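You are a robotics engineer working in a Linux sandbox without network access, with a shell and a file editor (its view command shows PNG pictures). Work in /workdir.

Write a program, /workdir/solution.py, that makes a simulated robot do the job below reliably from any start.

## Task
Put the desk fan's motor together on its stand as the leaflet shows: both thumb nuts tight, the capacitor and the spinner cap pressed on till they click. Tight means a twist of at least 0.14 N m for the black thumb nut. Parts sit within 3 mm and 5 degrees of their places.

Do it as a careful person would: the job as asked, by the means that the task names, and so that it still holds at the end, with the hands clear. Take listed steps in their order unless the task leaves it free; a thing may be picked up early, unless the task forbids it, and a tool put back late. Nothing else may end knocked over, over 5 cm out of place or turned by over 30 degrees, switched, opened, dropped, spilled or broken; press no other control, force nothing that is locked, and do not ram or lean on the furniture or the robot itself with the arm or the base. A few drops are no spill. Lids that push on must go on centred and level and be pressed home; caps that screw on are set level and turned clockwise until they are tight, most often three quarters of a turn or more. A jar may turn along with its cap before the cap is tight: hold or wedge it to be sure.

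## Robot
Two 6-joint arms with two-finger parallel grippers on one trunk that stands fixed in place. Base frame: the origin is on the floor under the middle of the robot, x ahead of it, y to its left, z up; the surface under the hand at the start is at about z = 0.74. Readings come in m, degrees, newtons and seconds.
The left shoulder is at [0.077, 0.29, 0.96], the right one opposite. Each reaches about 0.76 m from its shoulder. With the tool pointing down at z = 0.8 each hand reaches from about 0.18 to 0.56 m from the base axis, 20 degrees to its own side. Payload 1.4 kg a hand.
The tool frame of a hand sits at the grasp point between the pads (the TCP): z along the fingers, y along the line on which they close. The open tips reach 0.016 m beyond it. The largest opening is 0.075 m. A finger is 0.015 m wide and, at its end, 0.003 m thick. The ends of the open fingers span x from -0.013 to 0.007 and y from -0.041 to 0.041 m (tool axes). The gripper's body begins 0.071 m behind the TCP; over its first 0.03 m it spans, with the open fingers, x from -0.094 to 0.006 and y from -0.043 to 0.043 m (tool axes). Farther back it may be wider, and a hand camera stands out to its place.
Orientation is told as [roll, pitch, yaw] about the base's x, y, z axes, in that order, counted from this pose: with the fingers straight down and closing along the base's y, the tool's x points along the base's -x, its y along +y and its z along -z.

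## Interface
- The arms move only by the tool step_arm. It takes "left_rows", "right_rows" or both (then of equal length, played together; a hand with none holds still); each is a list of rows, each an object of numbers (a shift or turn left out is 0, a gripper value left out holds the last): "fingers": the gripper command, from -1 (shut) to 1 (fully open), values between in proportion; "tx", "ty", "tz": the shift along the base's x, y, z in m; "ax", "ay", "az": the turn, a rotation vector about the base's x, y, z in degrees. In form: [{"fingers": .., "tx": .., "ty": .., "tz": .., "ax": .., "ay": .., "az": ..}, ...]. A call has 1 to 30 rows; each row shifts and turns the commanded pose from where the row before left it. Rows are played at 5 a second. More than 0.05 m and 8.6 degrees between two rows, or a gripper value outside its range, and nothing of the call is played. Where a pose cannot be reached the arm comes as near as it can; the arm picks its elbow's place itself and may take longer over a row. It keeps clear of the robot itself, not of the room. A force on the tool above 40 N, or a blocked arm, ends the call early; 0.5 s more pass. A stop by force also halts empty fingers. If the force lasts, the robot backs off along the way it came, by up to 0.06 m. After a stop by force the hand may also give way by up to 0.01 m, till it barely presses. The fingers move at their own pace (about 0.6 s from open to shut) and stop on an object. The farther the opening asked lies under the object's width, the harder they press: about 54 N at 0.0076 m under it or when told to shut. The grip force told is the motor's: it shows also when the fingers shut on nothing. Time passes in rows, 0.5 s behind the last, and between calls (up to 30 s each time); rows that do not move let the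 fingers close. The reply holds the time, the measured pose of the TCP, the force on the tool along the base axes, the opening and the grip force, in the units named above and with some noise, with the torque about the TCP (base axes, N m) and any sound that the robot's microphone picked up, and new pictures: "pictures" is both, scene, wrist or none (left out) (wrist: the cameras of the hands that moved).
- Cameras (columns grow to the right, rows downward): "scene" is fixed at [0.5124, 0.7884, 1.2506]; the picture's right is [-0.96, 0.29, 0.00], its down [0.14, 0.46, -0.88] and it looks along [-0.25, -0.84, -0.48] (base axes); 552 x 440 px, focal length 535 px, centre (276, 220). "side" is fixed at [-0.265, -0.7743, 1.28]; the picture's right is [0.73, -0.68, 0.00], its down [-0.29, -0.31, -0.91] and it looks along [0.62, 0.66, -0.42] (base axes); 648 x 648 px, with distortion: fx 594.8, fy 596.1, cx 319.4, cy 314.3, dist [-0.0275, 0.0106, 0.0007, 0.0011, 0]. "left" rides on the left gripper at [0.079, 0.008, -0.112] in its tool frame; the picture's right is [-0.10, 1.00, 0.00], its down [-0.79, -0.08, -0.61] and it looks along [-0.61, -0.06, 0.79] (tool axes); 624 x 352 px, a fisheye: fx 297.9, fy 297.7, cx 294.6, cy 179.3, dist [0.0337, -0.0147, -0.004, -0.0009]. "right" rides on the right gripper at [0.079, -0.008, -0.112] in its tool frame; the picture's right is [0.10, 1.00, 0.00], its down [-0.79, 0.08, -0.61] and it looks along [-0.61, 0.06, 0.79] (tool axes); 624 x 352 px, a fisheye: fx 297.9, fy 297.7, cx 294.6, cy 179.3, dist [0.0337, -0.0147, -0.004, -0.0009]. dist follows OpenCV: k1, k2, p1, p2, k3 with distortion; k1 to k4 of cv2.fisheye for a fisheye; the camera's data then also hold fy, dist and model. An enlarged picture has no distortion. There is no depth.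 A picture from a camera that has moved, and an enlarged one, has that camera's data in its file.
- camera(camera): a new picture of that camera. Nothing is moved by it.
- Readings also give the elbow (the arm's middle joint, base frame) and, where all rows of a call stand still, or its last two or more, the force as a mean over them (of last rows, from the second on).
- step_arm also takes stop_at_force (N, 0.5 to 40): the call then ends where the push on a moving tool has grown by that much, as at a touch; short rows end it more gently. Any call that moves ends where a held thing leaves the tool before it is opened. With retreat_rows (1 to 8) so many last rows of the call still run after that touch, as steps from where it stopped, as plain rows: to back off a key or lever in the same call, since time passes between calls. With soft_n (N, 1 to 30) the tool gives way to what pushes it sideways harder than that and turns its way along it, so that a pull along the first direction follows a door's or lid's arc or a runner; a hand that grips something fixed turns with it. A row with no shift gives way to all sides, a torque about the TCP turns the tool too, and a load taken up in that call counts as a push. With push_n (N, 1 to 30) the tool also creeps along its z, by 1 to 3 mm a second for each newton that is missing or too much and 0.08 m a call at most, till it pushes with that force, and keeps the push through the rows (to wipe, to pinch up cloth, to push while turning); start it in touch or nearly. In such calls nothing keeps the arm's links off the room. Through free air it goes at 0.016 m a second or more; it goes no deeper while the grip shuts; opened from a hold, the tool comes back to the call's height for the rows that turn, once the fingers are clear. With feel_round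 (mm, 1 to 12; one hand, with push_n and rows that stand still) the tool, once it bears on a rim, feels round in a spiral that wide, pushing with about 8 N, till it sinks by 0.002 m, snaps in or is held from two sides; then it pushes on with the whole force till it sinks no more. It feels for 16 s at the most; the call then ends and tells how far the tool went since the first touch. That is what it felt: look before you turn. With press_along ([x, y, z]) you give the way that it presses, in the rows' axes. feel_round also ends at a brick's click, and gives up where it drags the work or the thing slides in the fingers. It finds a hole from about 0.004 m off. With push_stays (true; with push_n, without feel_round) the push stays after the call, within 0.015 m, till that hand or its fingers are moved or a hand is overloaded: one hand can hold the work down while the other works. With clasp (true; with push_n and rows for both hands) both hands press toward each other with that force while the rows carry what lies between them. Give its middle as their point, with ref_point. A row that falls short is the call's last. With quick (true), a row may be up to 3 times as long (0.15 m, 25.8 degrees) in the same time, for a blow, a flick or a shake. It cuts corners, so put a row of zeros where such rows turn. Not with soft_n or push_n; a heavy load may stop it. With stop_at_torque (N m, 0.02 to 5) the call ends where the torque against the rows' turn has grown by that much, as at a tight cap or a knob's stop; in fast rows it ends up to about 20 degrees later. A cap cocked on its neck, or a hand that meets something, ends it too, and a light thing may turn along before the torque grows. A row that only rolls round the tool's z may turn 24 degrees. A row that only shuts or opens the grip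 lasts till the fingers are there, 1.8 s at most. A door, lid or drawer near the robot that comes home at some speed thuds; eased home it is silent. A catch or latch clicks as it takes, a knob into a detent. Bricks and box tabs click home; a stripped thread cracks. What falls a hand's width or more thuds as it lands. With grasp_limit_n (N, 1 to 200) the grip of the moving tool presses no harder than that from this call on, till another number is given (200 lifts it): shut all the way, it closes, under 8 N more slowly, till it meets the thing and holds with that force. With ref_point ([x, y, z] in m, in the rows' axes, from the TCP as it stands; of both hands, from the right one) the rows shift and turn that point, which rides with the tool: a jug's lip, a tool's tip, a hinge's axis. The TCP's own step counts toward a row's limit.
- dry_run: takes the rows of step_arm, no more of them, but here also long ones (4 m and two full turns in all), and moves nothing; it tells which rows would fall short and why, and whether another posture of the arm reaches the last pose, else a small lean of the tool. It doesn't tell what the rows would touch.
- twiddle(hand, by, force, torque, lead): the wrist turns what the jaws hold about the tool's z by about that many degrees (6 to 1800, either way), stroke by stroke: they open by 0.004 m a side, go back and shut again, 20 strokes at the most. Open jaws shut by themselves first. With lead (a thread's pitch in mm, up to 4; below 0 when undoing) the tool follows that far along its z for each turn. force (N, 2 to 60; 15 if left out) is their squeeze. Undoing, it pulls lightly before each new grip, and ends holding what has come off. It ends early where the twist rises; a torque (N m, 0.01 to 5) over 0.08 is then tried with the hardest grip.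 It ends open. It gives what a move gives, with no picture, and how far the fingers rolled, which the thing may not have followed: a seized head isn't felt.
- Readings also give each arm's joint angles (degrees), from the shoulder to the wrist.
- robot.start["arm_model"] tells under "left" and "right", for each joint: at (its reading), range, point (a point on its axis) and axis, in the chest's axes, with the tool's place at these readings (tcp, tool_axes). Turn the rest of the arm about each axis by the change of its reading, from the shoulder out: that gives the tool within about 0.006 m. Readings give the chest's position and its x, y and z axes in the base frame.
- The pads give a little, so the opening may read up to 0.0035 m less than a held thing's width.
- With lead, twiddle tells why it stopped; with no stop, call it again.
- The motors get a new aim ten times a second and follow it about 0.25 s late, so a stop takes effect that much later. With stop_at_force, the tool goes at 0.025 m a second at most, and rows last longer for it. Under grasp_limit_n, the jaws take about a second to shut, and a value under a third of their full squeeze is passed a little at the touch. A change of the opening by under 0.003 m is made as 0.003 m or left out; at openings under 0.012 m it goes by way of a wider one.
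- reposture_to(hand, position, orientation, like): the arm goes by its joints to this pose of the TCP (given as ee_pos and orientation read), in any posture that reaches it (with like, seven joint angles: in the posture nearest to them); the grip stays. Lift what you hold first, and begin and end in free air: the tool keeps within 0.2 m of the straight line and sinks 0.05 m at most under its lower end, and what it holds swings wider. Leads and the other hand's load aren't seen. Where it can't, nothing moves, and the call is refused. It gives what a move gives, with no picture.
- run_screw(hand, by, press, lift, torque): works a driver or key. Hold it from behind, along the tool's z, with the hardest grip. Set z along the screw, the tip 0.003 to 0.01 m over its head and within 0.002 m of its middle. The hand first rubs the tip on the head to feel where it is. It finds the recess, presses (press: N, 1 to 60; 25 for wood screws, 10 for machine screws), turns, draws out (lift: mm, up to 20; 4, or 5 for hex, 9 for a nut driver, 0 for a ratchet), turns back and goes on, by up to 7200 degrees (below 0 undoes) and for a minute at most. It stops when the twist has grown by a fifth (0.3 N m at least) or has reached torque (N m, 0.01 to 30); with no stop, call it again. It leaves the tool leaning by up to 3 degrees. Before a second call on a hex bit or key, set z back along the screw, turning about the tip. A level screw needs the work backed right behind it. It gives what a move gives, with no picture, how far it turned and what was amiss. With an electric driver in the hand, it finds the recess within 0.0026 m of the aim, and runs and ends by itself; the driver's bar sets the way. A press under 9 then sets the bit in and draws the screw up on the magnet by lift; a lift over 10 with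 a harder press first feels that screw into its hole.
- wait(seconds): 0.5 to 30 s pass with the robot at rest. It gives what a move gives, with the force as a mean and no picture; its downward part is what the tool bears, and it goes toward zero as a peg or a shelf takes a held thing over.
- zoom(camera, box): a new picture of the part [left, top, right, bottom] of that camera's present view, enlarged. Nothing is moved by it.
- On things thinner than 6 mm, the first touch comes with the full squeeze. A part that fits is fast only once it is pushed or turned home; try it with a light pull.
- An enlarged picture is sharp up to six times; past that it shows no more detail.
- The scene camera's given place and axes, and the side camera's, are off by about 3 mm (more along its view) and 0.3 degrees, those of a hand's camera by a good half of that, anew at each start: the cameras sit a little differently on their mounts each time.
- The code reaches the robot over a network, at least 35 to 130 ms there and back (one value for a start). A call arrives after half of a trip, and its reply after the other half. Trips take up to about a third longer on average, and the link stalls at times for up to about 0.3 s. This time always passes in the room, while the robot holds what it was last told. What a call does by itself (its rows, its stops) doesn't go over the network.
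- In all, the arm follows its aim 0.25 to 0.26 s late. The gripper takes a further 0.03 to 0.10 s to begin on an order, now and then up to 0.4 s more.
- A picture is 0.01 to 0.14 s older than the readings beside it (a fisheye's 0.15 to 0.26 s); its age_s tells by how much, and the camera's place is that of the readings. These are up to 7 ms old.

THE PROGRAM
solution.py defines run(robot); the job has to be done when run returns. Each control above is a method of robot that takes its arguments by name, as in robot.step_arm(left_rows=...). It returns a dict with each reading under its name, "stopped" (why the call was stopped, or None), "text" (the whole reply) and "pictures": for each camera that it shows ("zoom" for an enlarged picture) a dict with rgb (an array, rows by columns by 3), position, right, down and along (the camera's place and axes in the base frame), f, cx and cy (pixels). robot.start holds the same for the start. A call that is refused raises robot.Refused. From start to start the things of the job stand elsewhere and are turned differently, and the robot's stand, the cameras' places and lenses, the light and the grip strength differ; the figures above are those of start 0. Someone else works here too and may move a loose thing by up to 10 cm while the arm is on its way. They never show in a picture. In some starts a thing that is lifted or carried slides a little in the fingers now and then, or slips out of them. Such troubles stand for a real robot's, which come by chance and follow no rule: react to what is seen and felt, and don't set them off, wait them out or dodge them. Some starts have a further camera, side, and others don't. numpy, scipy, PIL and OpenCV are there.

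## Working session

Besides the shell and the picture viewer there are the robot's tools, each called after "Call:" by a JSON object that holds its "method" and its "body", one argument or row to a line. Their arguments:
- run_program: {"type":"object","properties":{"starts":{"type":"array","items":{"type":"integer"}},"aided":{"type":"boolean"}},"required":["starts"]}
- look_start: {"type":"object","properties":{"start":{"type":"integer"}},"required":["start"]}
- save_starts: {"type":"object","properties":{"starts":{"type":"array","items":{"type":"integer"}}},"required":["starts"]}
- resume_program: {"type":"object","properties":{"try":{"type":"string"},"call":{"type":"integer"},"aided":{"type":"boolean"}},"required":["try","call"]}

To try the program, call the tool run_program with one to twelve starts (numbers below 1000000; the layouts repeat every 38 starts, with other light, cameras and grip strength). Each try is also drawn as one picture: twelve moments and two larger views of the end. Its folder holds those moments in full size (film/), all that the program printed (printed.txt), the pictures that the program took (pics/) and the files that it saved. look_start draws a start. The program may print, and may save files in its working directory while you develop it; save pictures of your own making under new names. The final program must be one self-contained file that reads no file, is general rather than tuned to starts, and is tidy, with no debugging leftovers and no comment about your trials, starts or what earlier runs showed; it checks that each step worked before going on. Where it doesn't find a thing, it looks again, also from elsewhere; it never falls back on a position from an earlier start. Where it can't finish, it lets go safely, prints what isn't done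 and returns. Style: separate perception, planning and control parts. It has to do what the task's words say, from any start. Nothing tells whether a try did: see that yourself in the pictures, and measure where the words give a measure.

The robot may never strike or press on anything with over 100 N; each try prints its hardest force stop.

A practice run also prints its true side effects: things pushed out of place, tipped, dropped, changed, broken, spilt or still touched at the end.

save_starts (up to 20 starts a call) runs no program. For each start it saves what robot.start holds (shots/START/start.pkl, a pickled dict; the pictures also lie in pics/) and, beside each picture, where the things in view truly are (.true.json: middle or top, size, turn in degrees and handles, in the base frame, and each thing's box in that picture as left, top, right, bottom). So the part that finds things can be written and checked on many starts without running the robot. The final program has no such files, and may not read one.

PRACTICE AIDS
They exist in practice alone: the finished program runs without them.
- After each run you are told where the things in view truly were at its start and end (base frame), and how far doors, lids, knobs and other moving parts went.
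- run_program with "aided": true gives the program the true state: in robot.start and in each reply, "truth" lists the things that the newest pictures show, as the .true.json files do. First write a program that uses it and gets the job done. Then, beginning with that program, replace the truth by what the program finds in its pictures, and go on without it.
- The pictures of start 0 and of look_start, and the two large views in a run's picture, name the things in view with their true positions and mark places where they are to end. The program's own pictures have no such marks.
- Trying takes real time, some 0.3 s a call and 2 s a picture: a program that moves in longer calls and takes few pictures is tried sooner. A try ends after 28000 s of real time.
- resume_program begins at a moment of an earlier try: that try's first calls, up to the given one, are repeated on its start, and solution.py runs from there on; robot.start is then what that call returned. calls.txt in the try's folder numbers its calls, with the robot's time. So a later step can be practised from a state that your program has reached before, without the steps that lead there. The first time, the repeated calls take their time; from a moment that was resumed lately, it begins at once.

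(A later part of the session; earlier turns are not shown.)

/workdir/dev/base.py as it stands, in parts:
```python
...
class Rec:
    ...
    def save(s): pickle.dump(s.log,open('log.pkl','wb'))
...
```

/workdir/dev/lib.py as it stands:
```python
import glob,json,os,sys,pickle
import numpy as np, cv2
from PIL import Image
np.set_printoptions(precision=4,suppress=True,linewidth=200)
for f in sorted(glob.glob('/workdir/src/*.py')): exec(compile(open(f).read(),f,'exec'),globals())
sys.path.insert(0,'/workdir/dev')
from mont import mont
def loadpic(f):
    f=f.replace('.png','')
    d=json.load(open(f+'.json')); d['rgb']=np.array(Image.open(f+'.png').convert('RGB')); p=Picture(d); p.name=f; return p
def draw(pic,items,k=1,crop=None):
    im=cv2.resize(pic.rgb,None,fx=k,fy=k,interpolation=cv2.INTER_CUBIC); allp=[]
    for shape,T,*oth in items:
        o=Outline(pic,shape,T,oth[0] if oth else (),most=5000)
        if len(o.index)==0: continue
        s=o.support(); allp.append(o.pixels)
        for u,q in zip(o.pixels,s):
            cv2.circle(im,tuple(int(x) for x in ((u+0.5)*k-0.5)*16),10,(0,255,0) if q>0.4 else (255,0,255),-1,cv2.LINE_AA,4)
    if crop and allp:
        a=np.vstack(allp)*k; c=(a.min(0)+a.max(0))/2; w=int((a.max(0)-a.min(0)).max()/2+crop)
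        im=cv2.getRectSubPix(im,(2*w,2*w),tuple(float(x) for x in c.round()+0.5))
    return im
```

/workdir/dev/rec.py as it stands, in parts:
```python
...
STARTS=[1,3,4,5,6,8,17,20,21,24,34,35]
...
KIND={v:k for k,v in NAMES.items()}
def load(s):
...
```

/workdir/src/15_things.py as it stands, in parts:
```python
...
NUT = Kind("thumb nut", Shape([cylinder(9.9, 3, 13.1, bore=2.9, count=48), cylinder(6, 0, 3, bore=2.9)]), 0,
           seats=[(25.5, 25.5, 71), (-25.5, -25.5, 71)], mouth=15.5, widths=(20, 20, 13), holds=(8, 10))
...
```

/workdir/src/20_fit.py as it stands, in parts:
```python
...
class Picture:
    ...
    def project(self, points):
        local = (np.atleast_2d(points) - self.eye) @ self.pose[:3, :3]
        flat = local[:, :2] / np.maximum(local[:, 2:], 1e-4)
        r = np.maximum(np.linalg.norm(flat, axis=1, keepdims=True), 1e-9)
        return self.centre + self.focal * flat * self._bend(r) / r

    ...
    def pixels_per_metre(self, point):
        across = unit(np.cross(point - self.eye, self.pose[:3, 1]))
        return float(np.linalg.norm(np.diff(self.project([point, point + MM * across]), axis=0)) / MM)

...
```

View /workdir/v/a.png

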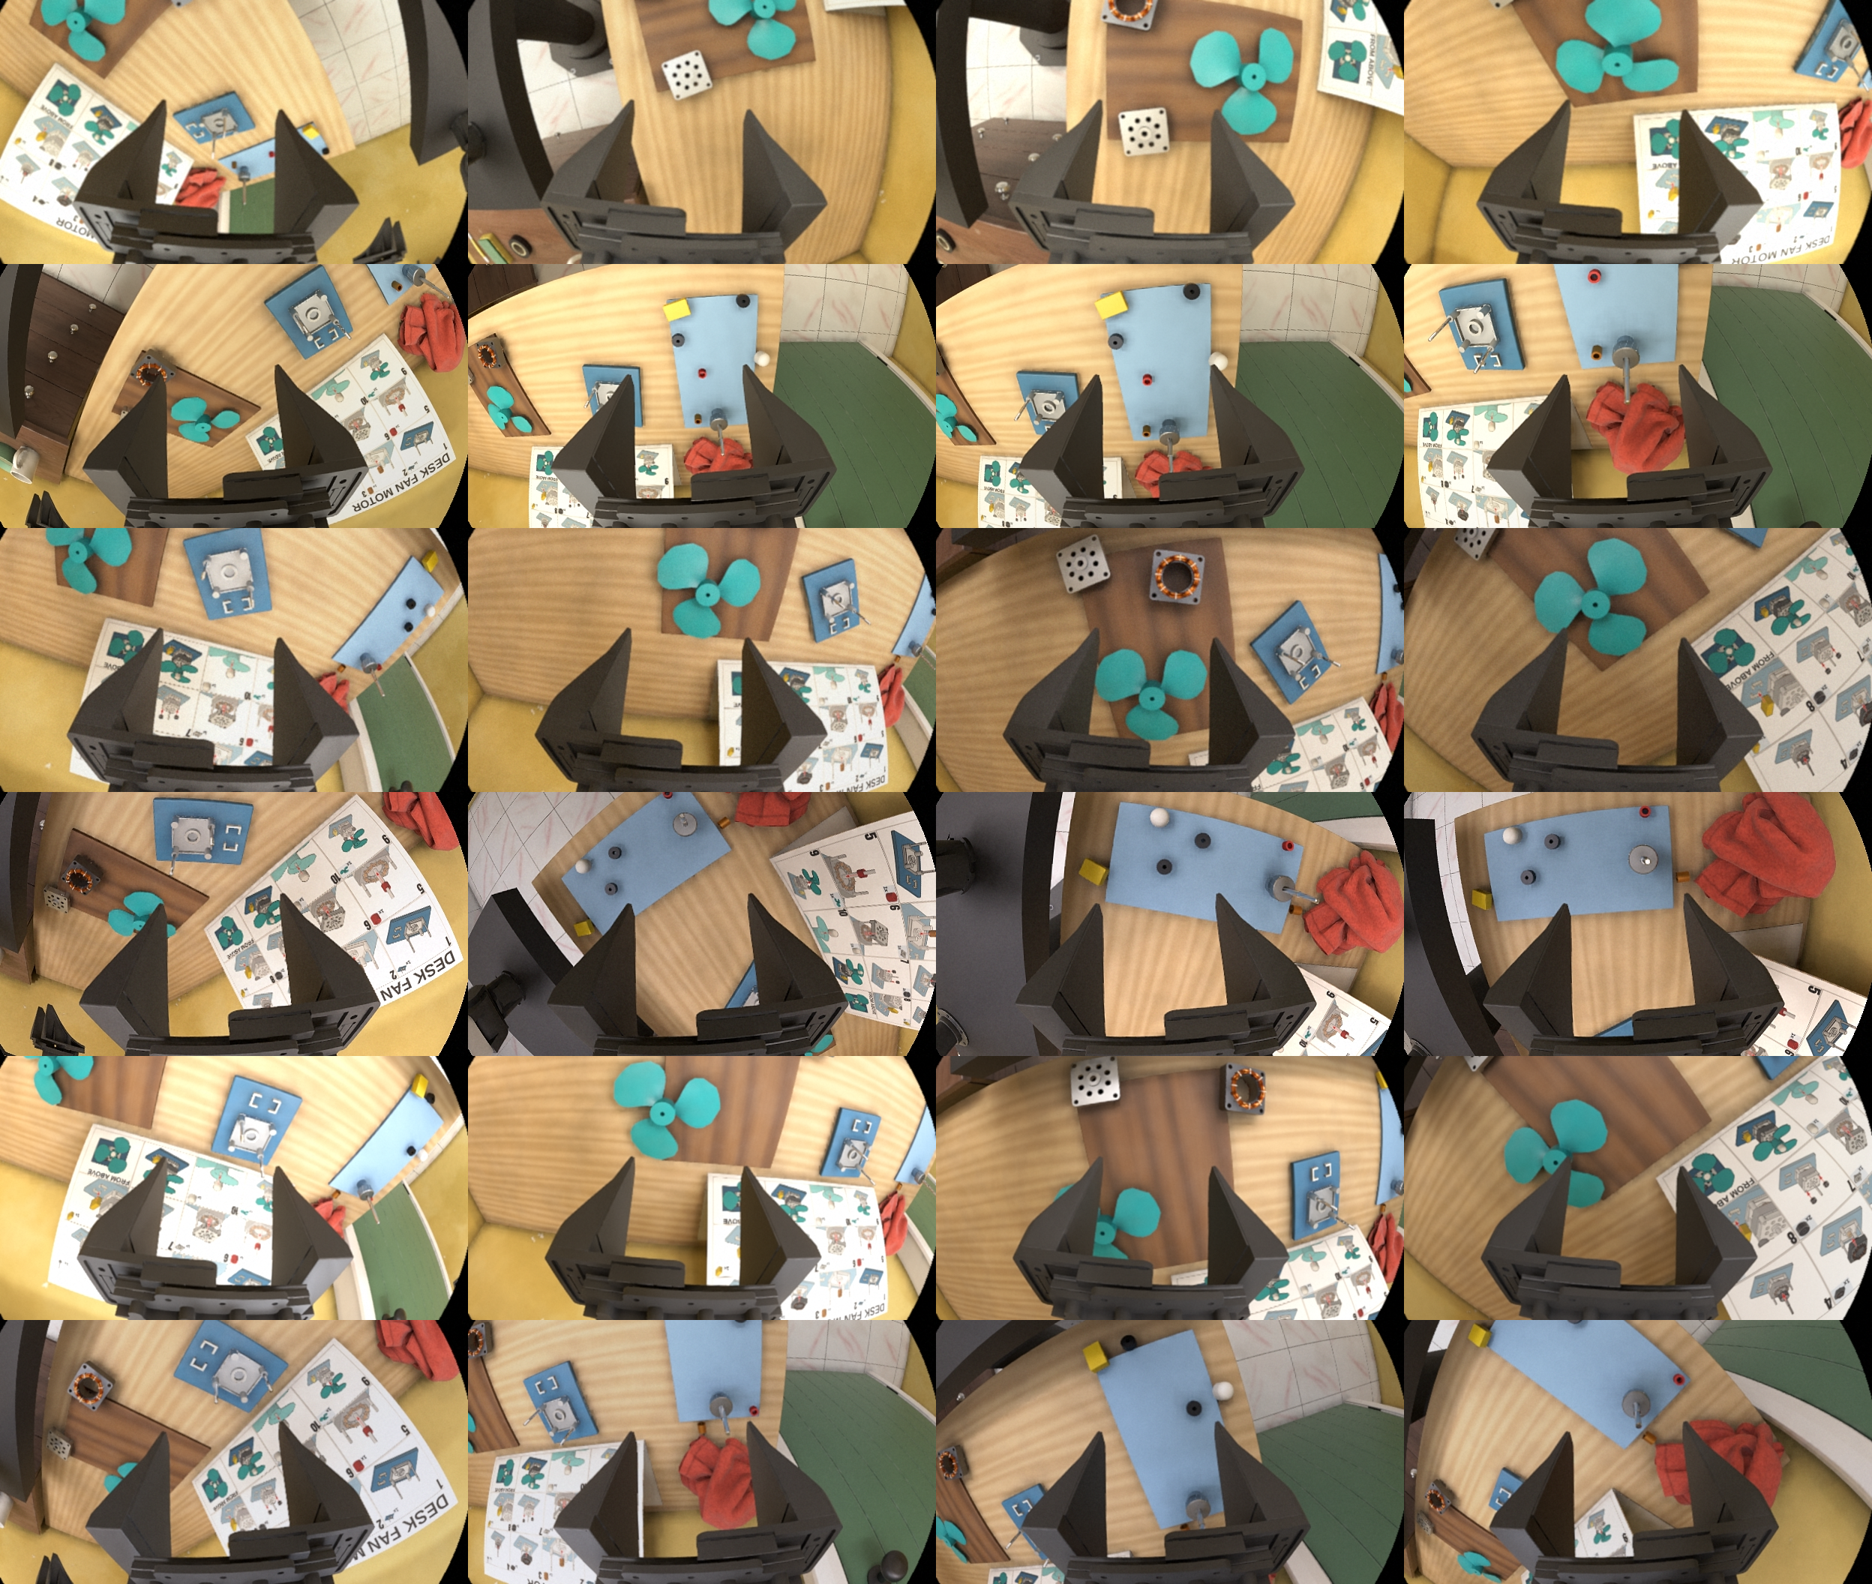

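```bash
cd /workdir; cat > dev/c1.py <<'E'
from rec import *
tiles={}
for s in STARTS:
    w,rec,truth,d=load(s)
    for r in rec:
        if r['tag']=='zoom':
            k=KIND[r['what']['name']]; p=r['pic']; c=np.array(r['what']['centre']); u=p.project(c)[0]; n=int(p.pixels_per_metre(c)*(k.shape.radius+0.008)*2)
            tiles.setdefault(k.name+('2' if k is NUT and len(tiles.get(k.name,[]))>=12 else ''),[]).append(cv2.resize(cv2.getRectSubPix(p.rgb,(n,n),tuple(u)),(140,140),interpolation=cv2.INTER_AREA))
rows=[np.hstack((v+[np.zeros((140,140,3),np.uint8)]*12)[:12]) for v in tiles.values()]
Image.fromarray(np.vstack(rows)).save('/workdir/v/a.png')
E
python3 dev/c1.py
```

```text
(no output)
```

View /workdir/v/a.png

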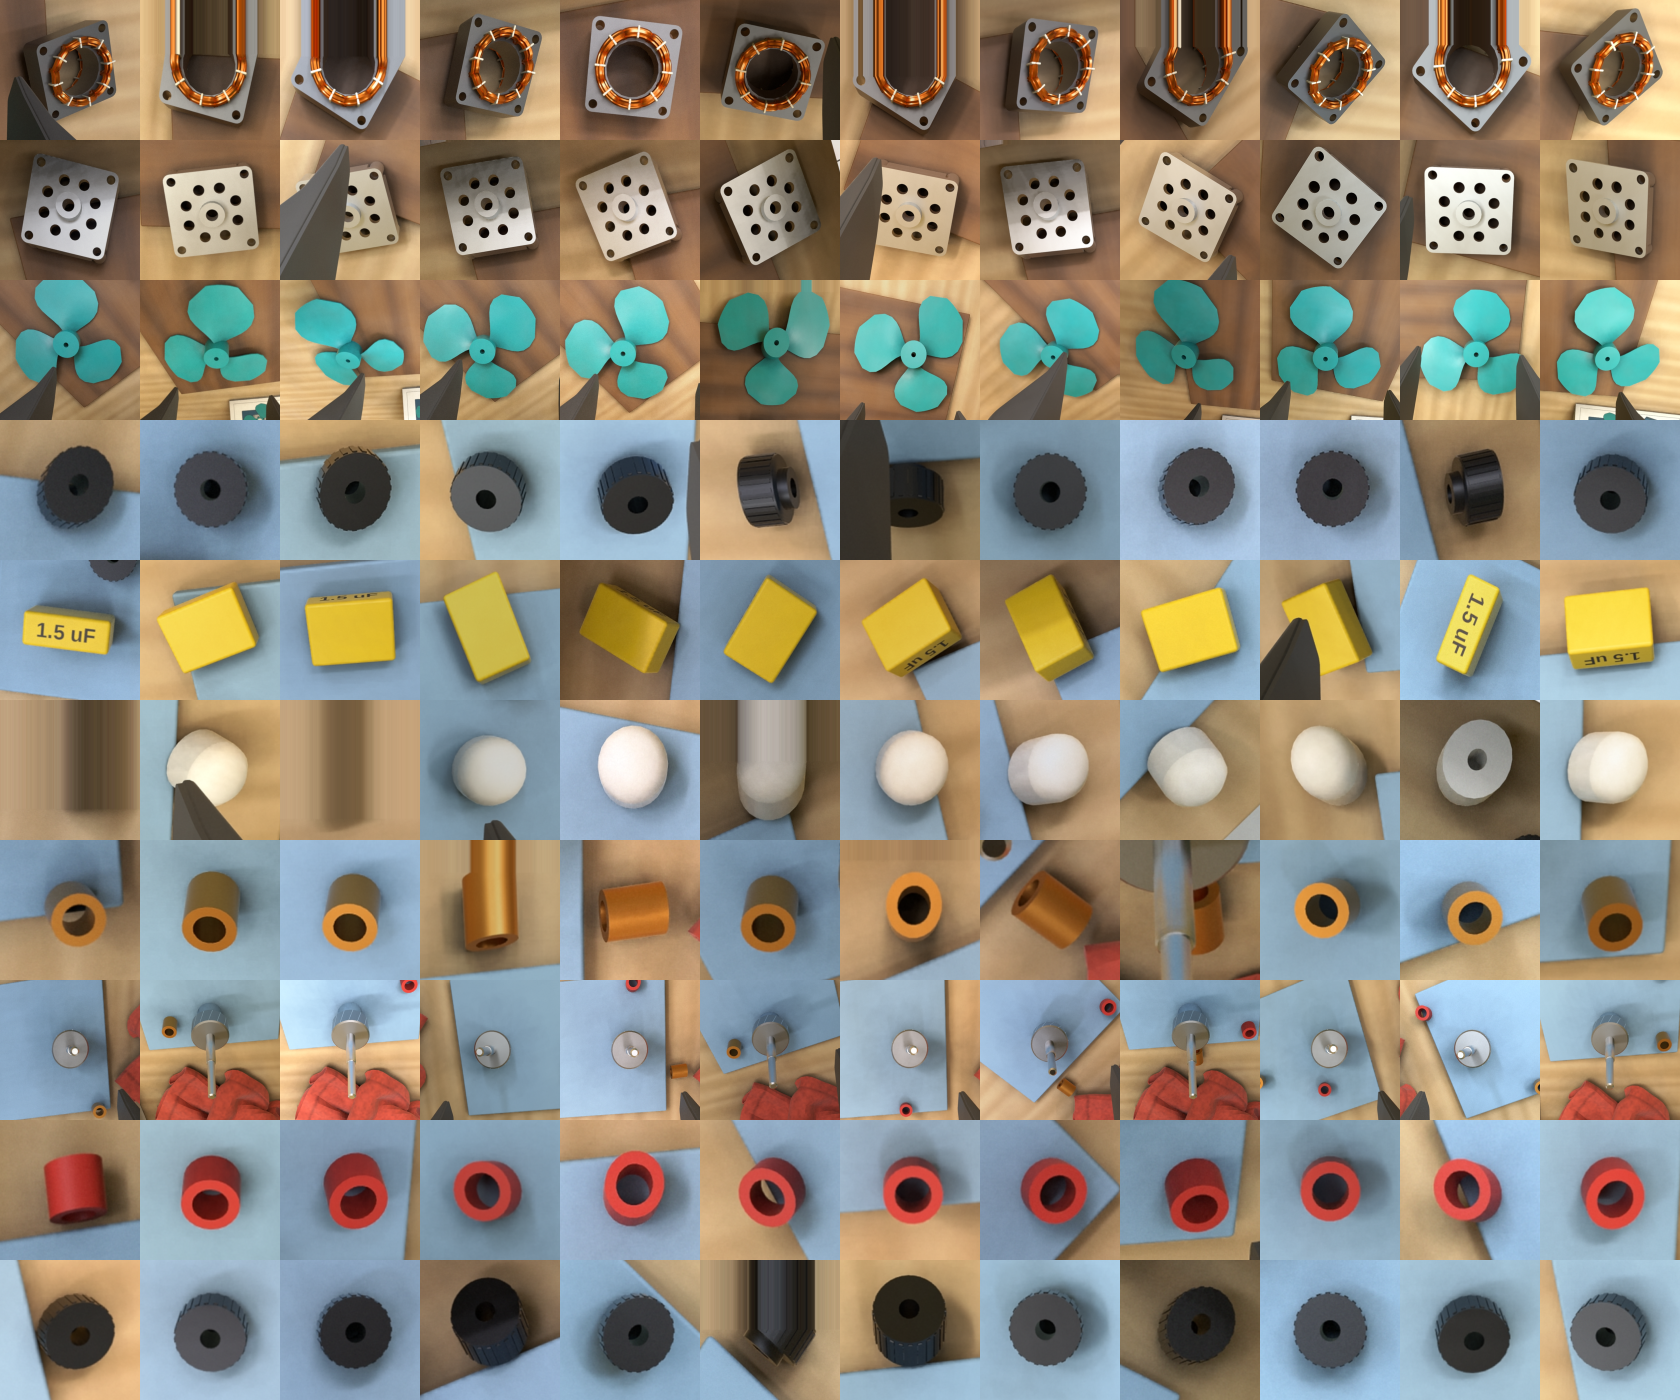

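```bash
cd /workdir; ls; wc -l src/*.py; cat mk.sh; cat src/00_head.py src/10_solid.py src/15_things.py
```

```text
dev
mk.sh
old
pics
runs
shots
solution.py
src
start0
v
  137 src/00_head.py
  147 src/10_solid.py
  131 src/15_things.py
  209 src/20_fit.py
  150 src/30_kin.py
  146 src/35_world.py
  131 src/40_eyes.py
  259 src/50_plan.py
  141 src/60_arm.py
   72 src/65_seat.py
   64 src/70_job.py
 1587 total
#!/bin/bash
cd /workdir; rm -f solution.py
for f in src/*.py; do cat $f >> solution.py; printf '\n\n' >> solution.py; done
if [ -n "$1" ]; then cat dev/harness.py dev/$1.py >> solution.py; else truncate -s -2 solution.py; fi
python3 -m py_compile solution.py && rm -rf __pycache__ && wc -l solution.py
"""Puts the desk fan's motor together on its stand, in the order of the leaflet.

The parts of the program, from top to bottom:
  geometry    rotations and rigid poses (4 x 4 matrices, metres)
  shapes      the stand, the parts and the hand as convex solids with round holes
  perception  finds the parts by colour and fits their shapes to the edges in the pictures
  arm model   kinematics, and the error of the readings as learnt from the pictures
  planning    chooses views, grasps and paths that are in reach and clear
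  control     moves the arms and takes the pictures
  the job     the steps of the leaflet, each checked before the next
"""
import functools
import itertools

import cv2
import numpy as np
from scipy.spatial import ConvexHull
from scipy.spatial.transform import Rotation

MM = 0.001
UP = np.array([0.0, 0.0, 1.0])


# ======================================================================================
# Geometry
# ======================================================================================

def unit(v):
    v = np.asarray(v, float)
    return v / np.maximum(np.linalg.norm(v, axis=-1, keepdims=True), 1e-12)


def turn(vector):
    """Rotation matrix of a rotation vector in radians."""
    return cv2.Rodrigues(np.asarray(vector, float).reshape(3, 1))[0]


def turns(axis, radians):
    """Rotation matrices about one unit axis, for an array of angles."""
    cross = np.cross(np.eye(3), axis)
    radians = np.asarray(radians, float)[..., None, None]
    return np.eye(3) + np.sin(radians) * cross + (1 - np.cos(radians)) * (cross @ cross)


def turn_vector(rotation):
    return Rotation.from_matrix(rotation).as_rotvec()


def about(axis, degrees):
    return turn(unit(axis) * np.radians(degrees))


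def yawed(degrees):
    return about(UP, degrees)


def swing(a, b):
    """The smallest rotation that takes direction a to direction b."""
    a, b = unit(a), unit(b)
    axis = np.cross(a, b)
    if np.linalg.norm(axis) < 1e-9:
        axis = np.cross(a, np.eye(3)[np.argmin(np.abs(a))])
    return about(axis, angle_between(a, b))


def angle_between(a, b):
    return float(np.degrees(np.arccos(np.clip(unit(a) @ unit(b), -1, 1))))


def heading(v):
    return float(np.degrees(np.arctan2(v[1], v[0])))


def wrap(degrees, period=360.0):
    return (degrees + period / 2) % period - period / 2


def distance_to_line(points, a, b):
    """Of points from the stretch between a and b."""
    share = np.clip(np.sum((points - a) * (b - a), -1) / np.sum((b - a) ** 2, -1), 0, 1)
    return np.linalg.norm(points - a - share[..., None] * (b - a), axis=-1)


def pose(position=(0, 0, 0), rotation=None):
    """One pose, or a stack of them."""
    position, rotation = np.asarray(position, float), np.eye(3) if rotation is None else np.asarray(rotation)
    out = np.zeros(np.broadcast_shapes(position.shape[:-1], rotation.shape[:-2]) + (4, 4))
    out[..., :3, :3], out[..., :3, 3], out[..., 3, 3] = rotation, position, 1
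    return out


def inverse(T):
    back = np.swapaxes(T[..., :3, :3], -1, -2)
    return pose(-np.einsum("...ij,...j->...i", back, T[..., :3, 3]), back)


def carry(T, points):
    """Points (or one point) moved by a pose, or by each pose of a stack."""
    points = np.asarray(points, float)
    origin = T[..., None, :3, 3] if points.ndim > 1 else T[..., :3, 3]
    return points @ np.swapaxes(T[..., :3, :3], -1, -2) + origin


def shifted(T, shift):
    return pose(T[..., :3, 3] + shift, T[..., :3, :3])


def nudged(T, twist):
    """T shifted by twist[:3] and turned about its own origin by twist[3:]."""
    return pose(T[:3, 3] + twist[:3], turn(twist[3:]) @ T[:3, :3])


def twist_between(A, B):
    """The twist with nudged(A, twist) == B."""
    return np.r_[B[:3, 3] - A[:3, 3], turn_vector(B[:3, :3] @ A[:3, :3].T)]


def lever(offset):
    """Turns a twist into that of a point at this offset."""
    return np.block([[np.eye(3), np.cross(offset, np.eye(3))], [np.zeros((3, 3)), np.eye(3)]])


def both(rotation):
    """Rotates both halves of a twist."""
    return np.kron(np.eye(2), rotation)


def doubt_of(shift, tilt, spin=None, frame=np.eye(3)):
    """Covariance of a twist that is known to within shift (m), tilt and spin (degrees)."""
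    angles = np.broadcast_to(tilt, 2).tolist() + [tilt if spin is None else spin]
    return both(frame) @ np.diag(np.r_[np.broadcast_to(shift, 3), np.radians(angles)] ** 2) @ both(frame).T


def tilt_of(T):
    return angle_between(T[:3, 2], UP)


# ======================================================================================
# Shapes
# ======================================================================================

class Solid:
    """A convex body, given by points in mm, with round holes (x, y, radius) along z.

    It keeps points on its edges with the normals of the two faces that meet there. An edge
    shows in a picture where it is sharp or where it lies on the outline. A solid of weight 0
    only hides what is behind it. A sheet has no edges but the line through its points.
    """

    def __init__(self, points, holes=(), weight=1.0, spacing=1.5, sheet=False):
        points = np.asarray(points, float) * MM
        hull = ConvexHull(points)
        self.corners = points[hull.vertices]
        self.planes = hull.equations[np.unique(hull.equations.round(6) + 0.0, axis=0, return_index=True)[1]]
        self.holes = np.array(holes, float).reshape(-1, 3) * MM
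        self.centre = (points.min(0) + points.max(0)) / 2
        self.half = points.max(0) - self.centre
        self.radius = np.linalg.norm(points - self.centre, axis=1).max()
        normals = hull.equations[:, :3]
        lines = []
        for face, (triangle, neighbours) in enumerate(zip(hull.simplices, hull.neighbors)):
            for k, other in enumerate(neighbours):
                if other > face and normals[face] @ normals[other] < 1 - 1e-8:
                    lines.append((points[triangle[k - 1]], points[triangle[k - 2]], normals[face], normals[other]))
        if sheet:
            lines = [(a, b, UP, -UP) for a, b in zip(points, points[1:])]
        for x, y, r in self.holes:
            count = int(np.clip(r / MM * 6, 20, 60))
            for side, z in ((1, points[:, 2].max()), (-1, points[:, 2].min())):
                rim = ring(r * (1 + 3.3 / count ** 2), z, x, y, count)
                for a, b in zip(rim, np.roll(rim, 1, axis=0)):
                    lines.append((a, b, side * UP, unit([x, y, z] - (a + b) / 2)))
        rows = []
        for a, b, first, second in lines:
            length = np.linalg.norm(b - a)
            count = int(np.ceil(length / (spacing * MM)))
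            rows += [np.r_[a + (b - a) * (k + 0.5) / count, (b - a) / length, first, second, weight * length / count]
                     for k in range(count)]
        self.edges = np.array(rows).reshape(-1, 13)

    def blocks(self, points, eye):
        """Whether the body stands between each point and the eye."""
        rays = eye - points
        lengths = np.linalg.norm(rays, axis=1)
        rays = rays / lengths[:, None]
        result = np.zeros(len(points), bool)
        near = np.flatnonzero(np.linalg.norm(np.cross(self.centre - points, rays), axis=1) < self.radius)
        if len(near) == 0:
            return result
        start, rays = points[near], rays[near]
        slope = rays @ self.planes[:, :3].T
        height = start @ self.planes[:, :3].T + self.planes[:, 3] + 0.08 * MM
        reach = -height / np.where(np.abs(slope) < 1e-9, 1e-9, slope)
        enter = np.maximum(np.where(slope < -1e-9, reach, -np.inf).max(1), 0.0)
        leave = np.minimum(np.where(slope >= -1e-9, reach, np.inf).min(1), lengths[near])
        hit = leave > enter
        leave = np.where(hit, leave, enter)
        for x, y, r in self.holes:
            ends = [np.linalg.norm((start + rays * t[:, None])[:, :2] - (x, y), axis=1) for t in (enter, leave)]
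            hit &= np.maximum(*ends) > r + 0.08 * MM
        result[near] = hit
        return result

    def distance(self, points):
        """A lower bound of each point's distance from the body; negative inside."""
        result = (points @ self.planes[:, :3].T + self.planes[:, 3]).max(1)
        for x, y, r in self.holes[self.holes[:, 2] > 10 * MM]:
            result = np.maximum(result, r - np.hypot(points[:, 0] - x, points[:, 1] - y))
        return result


class Shape:
    """A rigid thing made of solids. Its probes are the points that stand for it in tests of clearance."""

    def __init__(self, solids, probe_spacing=3 * MM):
        self.solids = list(solids)
        self.corners = np.vstack([s.corners for s in self.solids])
        self.centre = (self.corners.min(0) + self.corners.max(0)) / 2
        self.radius = np.linalg.norm(self.corners - self.centre, axis=1).max()
        self.hull = self.corners[ConvexHull(self.corners).vertices]
        edges = np.vstack([s.edges for s in self.solids])
        self.probes = edges[np.unique(np.round(edges[:, :3] / probe_spacing), axis=0, return_index=True)[1], :3]
        edges = edges[edges[:, 12] > 0]
        self.points, self.tangents = edges[:, 0:3], edges[:, 3:6]
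        self.first, self.second, self.lengths = edges[:, 6:9], edges[:, 9:12], edges[:, 12]
        self.sharp = np.einsum("ij,ij->i", self.first, self.second) < 0.75

    def blocks(self, points, eye):
        hidden = np.zeros(len(points), bool)
        for solid in self.solids:
            free = np.flatnonzero(~hidden)
            hidden[free] = solid.blocks(points[free], eye)
        return hidden

    def distance(self, points, most):
        """Each point's distance from the shape, as far as it is less than most."""
        result = np.full(len(points), most)
        near = np.flatnonzero(np.linalg.norm(points - self.centre, axis=1) < self.radius + most)
        for solid in self.solids if len(near) else []:
            index = near[np.all(np.abs(points[near] - solid.centre) < solid.half + most, axis=1)]
            result[index] = np.minimum(result[index], solid.distance(points[index]))
        return result

    def edges_seen_from(self, eye):
        """Indices of the edge points that show from the eye (given in the shape's own frame)."""
        rays = eye - self.points
        first = np.einsum("ij,ij->i", rays, self.first) > 0
        second = np.einsum("ij,ij->i", rays, self.second) > 0
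        index = np.flatnonzero((first != second) | (self.sharp & first))
        return index[~self.blocks(self.points[index], eye)]


def ring(radius, z, x=0.0, y=0.0, count=36):
    angles = (np.arange(count) + 0.5) * 2 * np.pi / count
    return np.c_[x + radius * np.cos(angles), y + radius * np.sin(angles), np.full(count, z)]


def lathe(profile, x=0.0, y=0.0, bore=0.0, count=36, **options):
    """A round solid from (radius, z) pairs."""
    points = np.vstack([ring(r * (1 + 3.3 / count ** 2), z, x, y, count) for r, z in profile])
    return Solid(points, [(x, y, bore)] if bore else (), **options)


def cylinder(radius, bottom, top, x=0.0, y=0.0, **options):
    return lathe([(radius, bottom), (radius, top)], x, y, **options)


def box(xs, ys, zs, **options):
    return Solid(list(itertools.product(xs, ys, zs)), **options)


def slab(half, corner, bottom, top, **options):
    """A square plate with rounded corners."""
    spots = itertools.product((corner - half, half - corner), repeat=2)
    return Solid(np.vstack([ring(corner * 1.008, z, x, y, 24) for x, y in spots for z in (bottom, top)]), **options)


def rounded_box(xs, ys, zs, radius, **options):
    ball = np.vstack([ring(np.cos(a), np.sin(a), count=12) for a in np.radians(np.arange(-75, 76, 30))])
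    ball = radius * ball / np.abs(ball).max(0)
    spots = itertools.product(*[(low + radius, high - radius) for low, high in (xs, ys, zs)])
    return Solid(np.vstack([ball + spot for spot in spots]), **options)




def corner_spots(half=25.5):
    return list(itertools.product((half, -half), repeat=2))


def stand_shape():
    """The stand, seen from the motor's axis on the table; x points to the capacitor's clip."""
    solids = [rounded_box((-60, 85), (-55, 55), (2, 14), 2.7), slab(31.05, 4.7, 14, 17.45),
              cylinder(12, 17.45, 24.9, bore=7.9, count=48)]
    solids += [cylinder(5.15, 17.45, 37, x, y) for x, y in corner_spots()]
    tip = [(2.4 * np.cos(a), 84.2 + 2.4 * np.sin(a)) for a in np.radians([0, 20, 40, 60, 80])]
    for s in (1, -1):
        solids += [lathe([(2.4, 37)] + tip, 25.5 * s, 25.5 * s, count=24),
                   box((29.4 * s, 31.1 * s), (-21, 21), (17.45, 23.5)),
                   box((-21, 21), (29.4 * s, 31.1 * s), (17.45, 23.5)),
                   box((49.4, 71), (19 * s, 21.85 * s), (14, 20.7)),
                   box((49.4, 52.3), (9.1 * s, 19 * s), (14, 20.7)),
                   box((68.1, 71), (9.1 * s, 19 * s), (14, 20.7))]
    return Shape(solids)


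def stator_shape():
    holes = [(x, y, 3.1) for x, y in corner_spots()] + [(0, 0, 18.25)]
    return Shape([slab(31, 5.2, 0, 18, holes=holes), cylinder(27, 18, 26, bore=19, weight=0),
                  cylinder(27, -8, 0, bore=19, weight=0)])


def rotor_shape():
    return Shape([lathe([(3, 0), (3.95, 1), (3.95, 16.2)], weight=0.3),
                  lathe([(15.95, 16.2), (17.15, 17.4), (17.15, 33), (15.95, 34.2)], count=48),
                  lathe([(3.98, 34.2), (3.98, 68), (2.97, 69)]), lathe([(2.97, 69), (2.97, 104), (2, 105)])])


def cap_shape():
    dome = [(12.08 * np.cos(a), 12.1 + 10.05 * np.sin(a)) for a in np.radians([0, 8, 20, 32, 45, 58, 72, 86])]
    return Shape([cylinder(12.1, 0, 12.1), lathe(dome)])


def shell_shape():
    vents = [(19 * np.cos(a), 19 * np.sin(a), 3.87) for a in np.radians(np.arange(22.5, 360, 45))]
    solids = [slab(31, 5, 13, 16, holes=[(x, y, 3.1) for x, y in corner_spots()] + vents + [(0, 0, 4.3)]),
              cylinder(9, 16, 21, bore=4.3)]
    solids += [cylinder(5.4, 0, 13, x, y, bore=3.1, weight=0.5) for x, y in corner_spots()]
    for s in (1, -1):
        solids += [box((29.2 * s, 31 * s), (-21, 21), (4, 13), weight=0.5),
                   box((-21, 21), (29.2 * s, 31 * s), (4, 13), weight=0.5)]
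    return Shape(solids)


def blade_shape():
    rim = np.array([(16.3, 7.4, 14.9), (32, 18.3, 14.9), (42.4, 29.3, 15.1), (49.3, 34.2, 15.2), (57.8, 36.2, 15.4),
                    (69.5, 33.1, 15.3), (86.3, 11.7, 10.8), (84, -19.3, 6.1), (65, -41.1, 2.8), (51.6, -45.4, 2.8),
                    (40.4, -44, 2.6), (32.7, -39.2, 2.5), (25.9, -31.8, 2.5), (13.9, -11.6, 2.6)])
    return Shape([cylinder(18.05, 0, 25.9, bore=3.25, count=48)]
                 + [Solid(rim @ yawed(a).T, weight=0.15, sheet=True) for a in (0, 120, 240)])


def finger_solids(side, gap):
    """A finger in the tool's frame: its tip, its shank and its foot."""
    def section(z, back, inner, front_outer, back_outer):
        corners = [(6.7, inner), (6.7, front_outer), (back, inner), (back, back_outer)]
        return [(x, side * (gap / MM / 2 + y), z) for x, y in corners]

    end = [(x, side * (gap / MM / 2 + y), 16) for x in (-3.3, 5.5) for y in (0.7, 2.0)]
    knee, root = section(-13.2, -31, 0.8, 7.6, 4.1), section(-56, -68, 3, 25.7, 8)
    solids = [Solid(end + section(15, -4.3, 0.5, 2.6, 1.5) + knee, spacing=1.0), Solid(knee + root, spacing=3),
              Solid(root + section(-71, -94, 3, 25.7, 14), weight=0, spacing=6)]
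    for solid in solids[:2]:
        solid.edges[np.min(np.abs(solid.edges[:, 2:3] / MM - (-13.2, -56)), axis=1) < 0.01, 12] = 0
    return solids


@functools.lru_cache(maxsize=None)
def hand_of_gap(millimetres):
    body = [box((-94, 7), (-50, 50), (-101, -70), weight=0, spacing=10),
            cylinder(33, -170, -101, -44, weight=0, spacing=12, count=12),
            box((-90, 10), (-40, 40), (-275, -170), weight=0, spacing=20),
            box((-15, 80), (-14, 14), (-145, -125), weight=0, spacing=10)]
    fingers = finger_solids(1, millimetres * MM) + finger_solids(-1, millimetres * MM)
    shape = Shape(fingers + body)
    shape.sharp[:] = False
    return shape


def hand_shape(gap):
    """The hand in the tool's frame, without its camera."""
    return hand_of_gap(round(gap / MM * 2) / 2)


CAMERA_BODY = Shape([lathe([(12, -146), (22, -132), (22, -116), (12, -102)], 88, 0, count=8, weight=0, spacing=8)])
ROBOT_SHELF = Shape([box((-100, 150), (-420, 420), (835, 890), weight=0, spacing=10)])


class Kind:
    """A kind of thing. Lengths come in mm.

    fold: how many turns about its z look alike (0: it is round). two_way: it is the same upside down.
    seats: where it belongs on the stand. mouth: how far over a seat it begins to engage.
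    widths: across x, y and, if it may be taken by its ends, z. holds: the heights at which the pads may take it.
    """

    def __init__(self, name, shape, fold, two_way=False, seats=(), mouth=0, widths=(), holds=(), weight=0.1):
        self.name, self.shape, self.fold, self.two_way, self.weight = name, shape, fold, two_way, weight
        self.seats = [pose(np.array(seat) * MM) for seat in seats]
        self.mouth, self.widths, self.holds = mouth * MM, np.array(widths) * MM, np.array(holds) * MM
        self.flip = pose(2 * shape.centre * UP, about((0, 1, 0), 180))
        self.alike = pose(rotation=turns(UP, np.linspace(0, 2 * np.pi, fold or 36, endpoint=False)))
        if two_way:
            self.alike = np.concatenate([self.alike, self.alike @ self.flip])
        self.tumbles = len(widths) == 3


STAND = Kind("stand", stand_shape(), 1, widths=(62, 62), holds=(21,), weight=0)
BUSH = Kind("bush", Shape([cylinder(7.15, 0, 16.2, bore=4.3, count=48)]), 0, True,
            seats=[(0, 0, 18)], mouth=7, widths=(14, 14, 16), holds=(13, 11, 8))
STATOR = Kind("stator", stator_shape(), 4, True, seats=[(0, 0, 37)], mouth=49.5, widths=(62, 62), holds=(8, 11),
              weight=2.3)
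ROTOR = Kind("rotor", rotor_shape(), 0, seats=[(0, 0, 22)], mouth=25, widths=(8, 8), holds=(56, 62), weight=1.5)
COLLAR = Kind("collar", Shape([cylinder(7.06, 0, 11.1, bore=4.35, count=48)]), 0, True,
              seats=[(0, 0, 56.2)], mouth=71, widths=(14, 14, 11), holds=(5.5, 7.5))
SHELL = Kind("shell", shell_shape(), 4, seats=[(0, 0, 55)], mouth=59, widths=(62, 62), holds=(8, 11), weight=0.4)
NUT = Kind("thumb nut", Shape([cylinder(9.9, 3, 13.1, bore=2.9, count=48), cylinder(6, 0, 3, bore=2.9)]), 0,
           seats=[(25.5, 25.5, 71), (-25.5, -25.5, 71)], mouth=15.5, widths=(20, 20, 13), holds=(8, 10))
CAPACITOR = Kind("capacitor", Shape([rounded_box((-7, 7), (-18, 18), (0, 25), 1.6)]), 2,
                 seats=[(60.2, 0, 14)], mouth=7, widths=(14, 36, 25), holds=(16, 12.5))
BLADE = Kind("fan blade", blade_shape(), 3, seats=[(0, 0, 90.5)], mouth=36.5, widths=(36, 36), holds=(20.5, 22),
             weight=0.3)
CAP = Kind("spinner cap", cap_shape(), 0, seats=[(0, 0, 117)], mouth=10, widths=(24, 24, 21), holds=(7, 9))
SMALL_BOARD = Kind("small board", Shape([box((-135, 135), (-70, 70), (0, 8), spacing=3)], 8 * MM), 2)
LARGE_BOARD = Kind("large board", Shape([box((-145, 145), (-100, 100), (0, 8), spacing=3)], 8 * MM), 2)
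```

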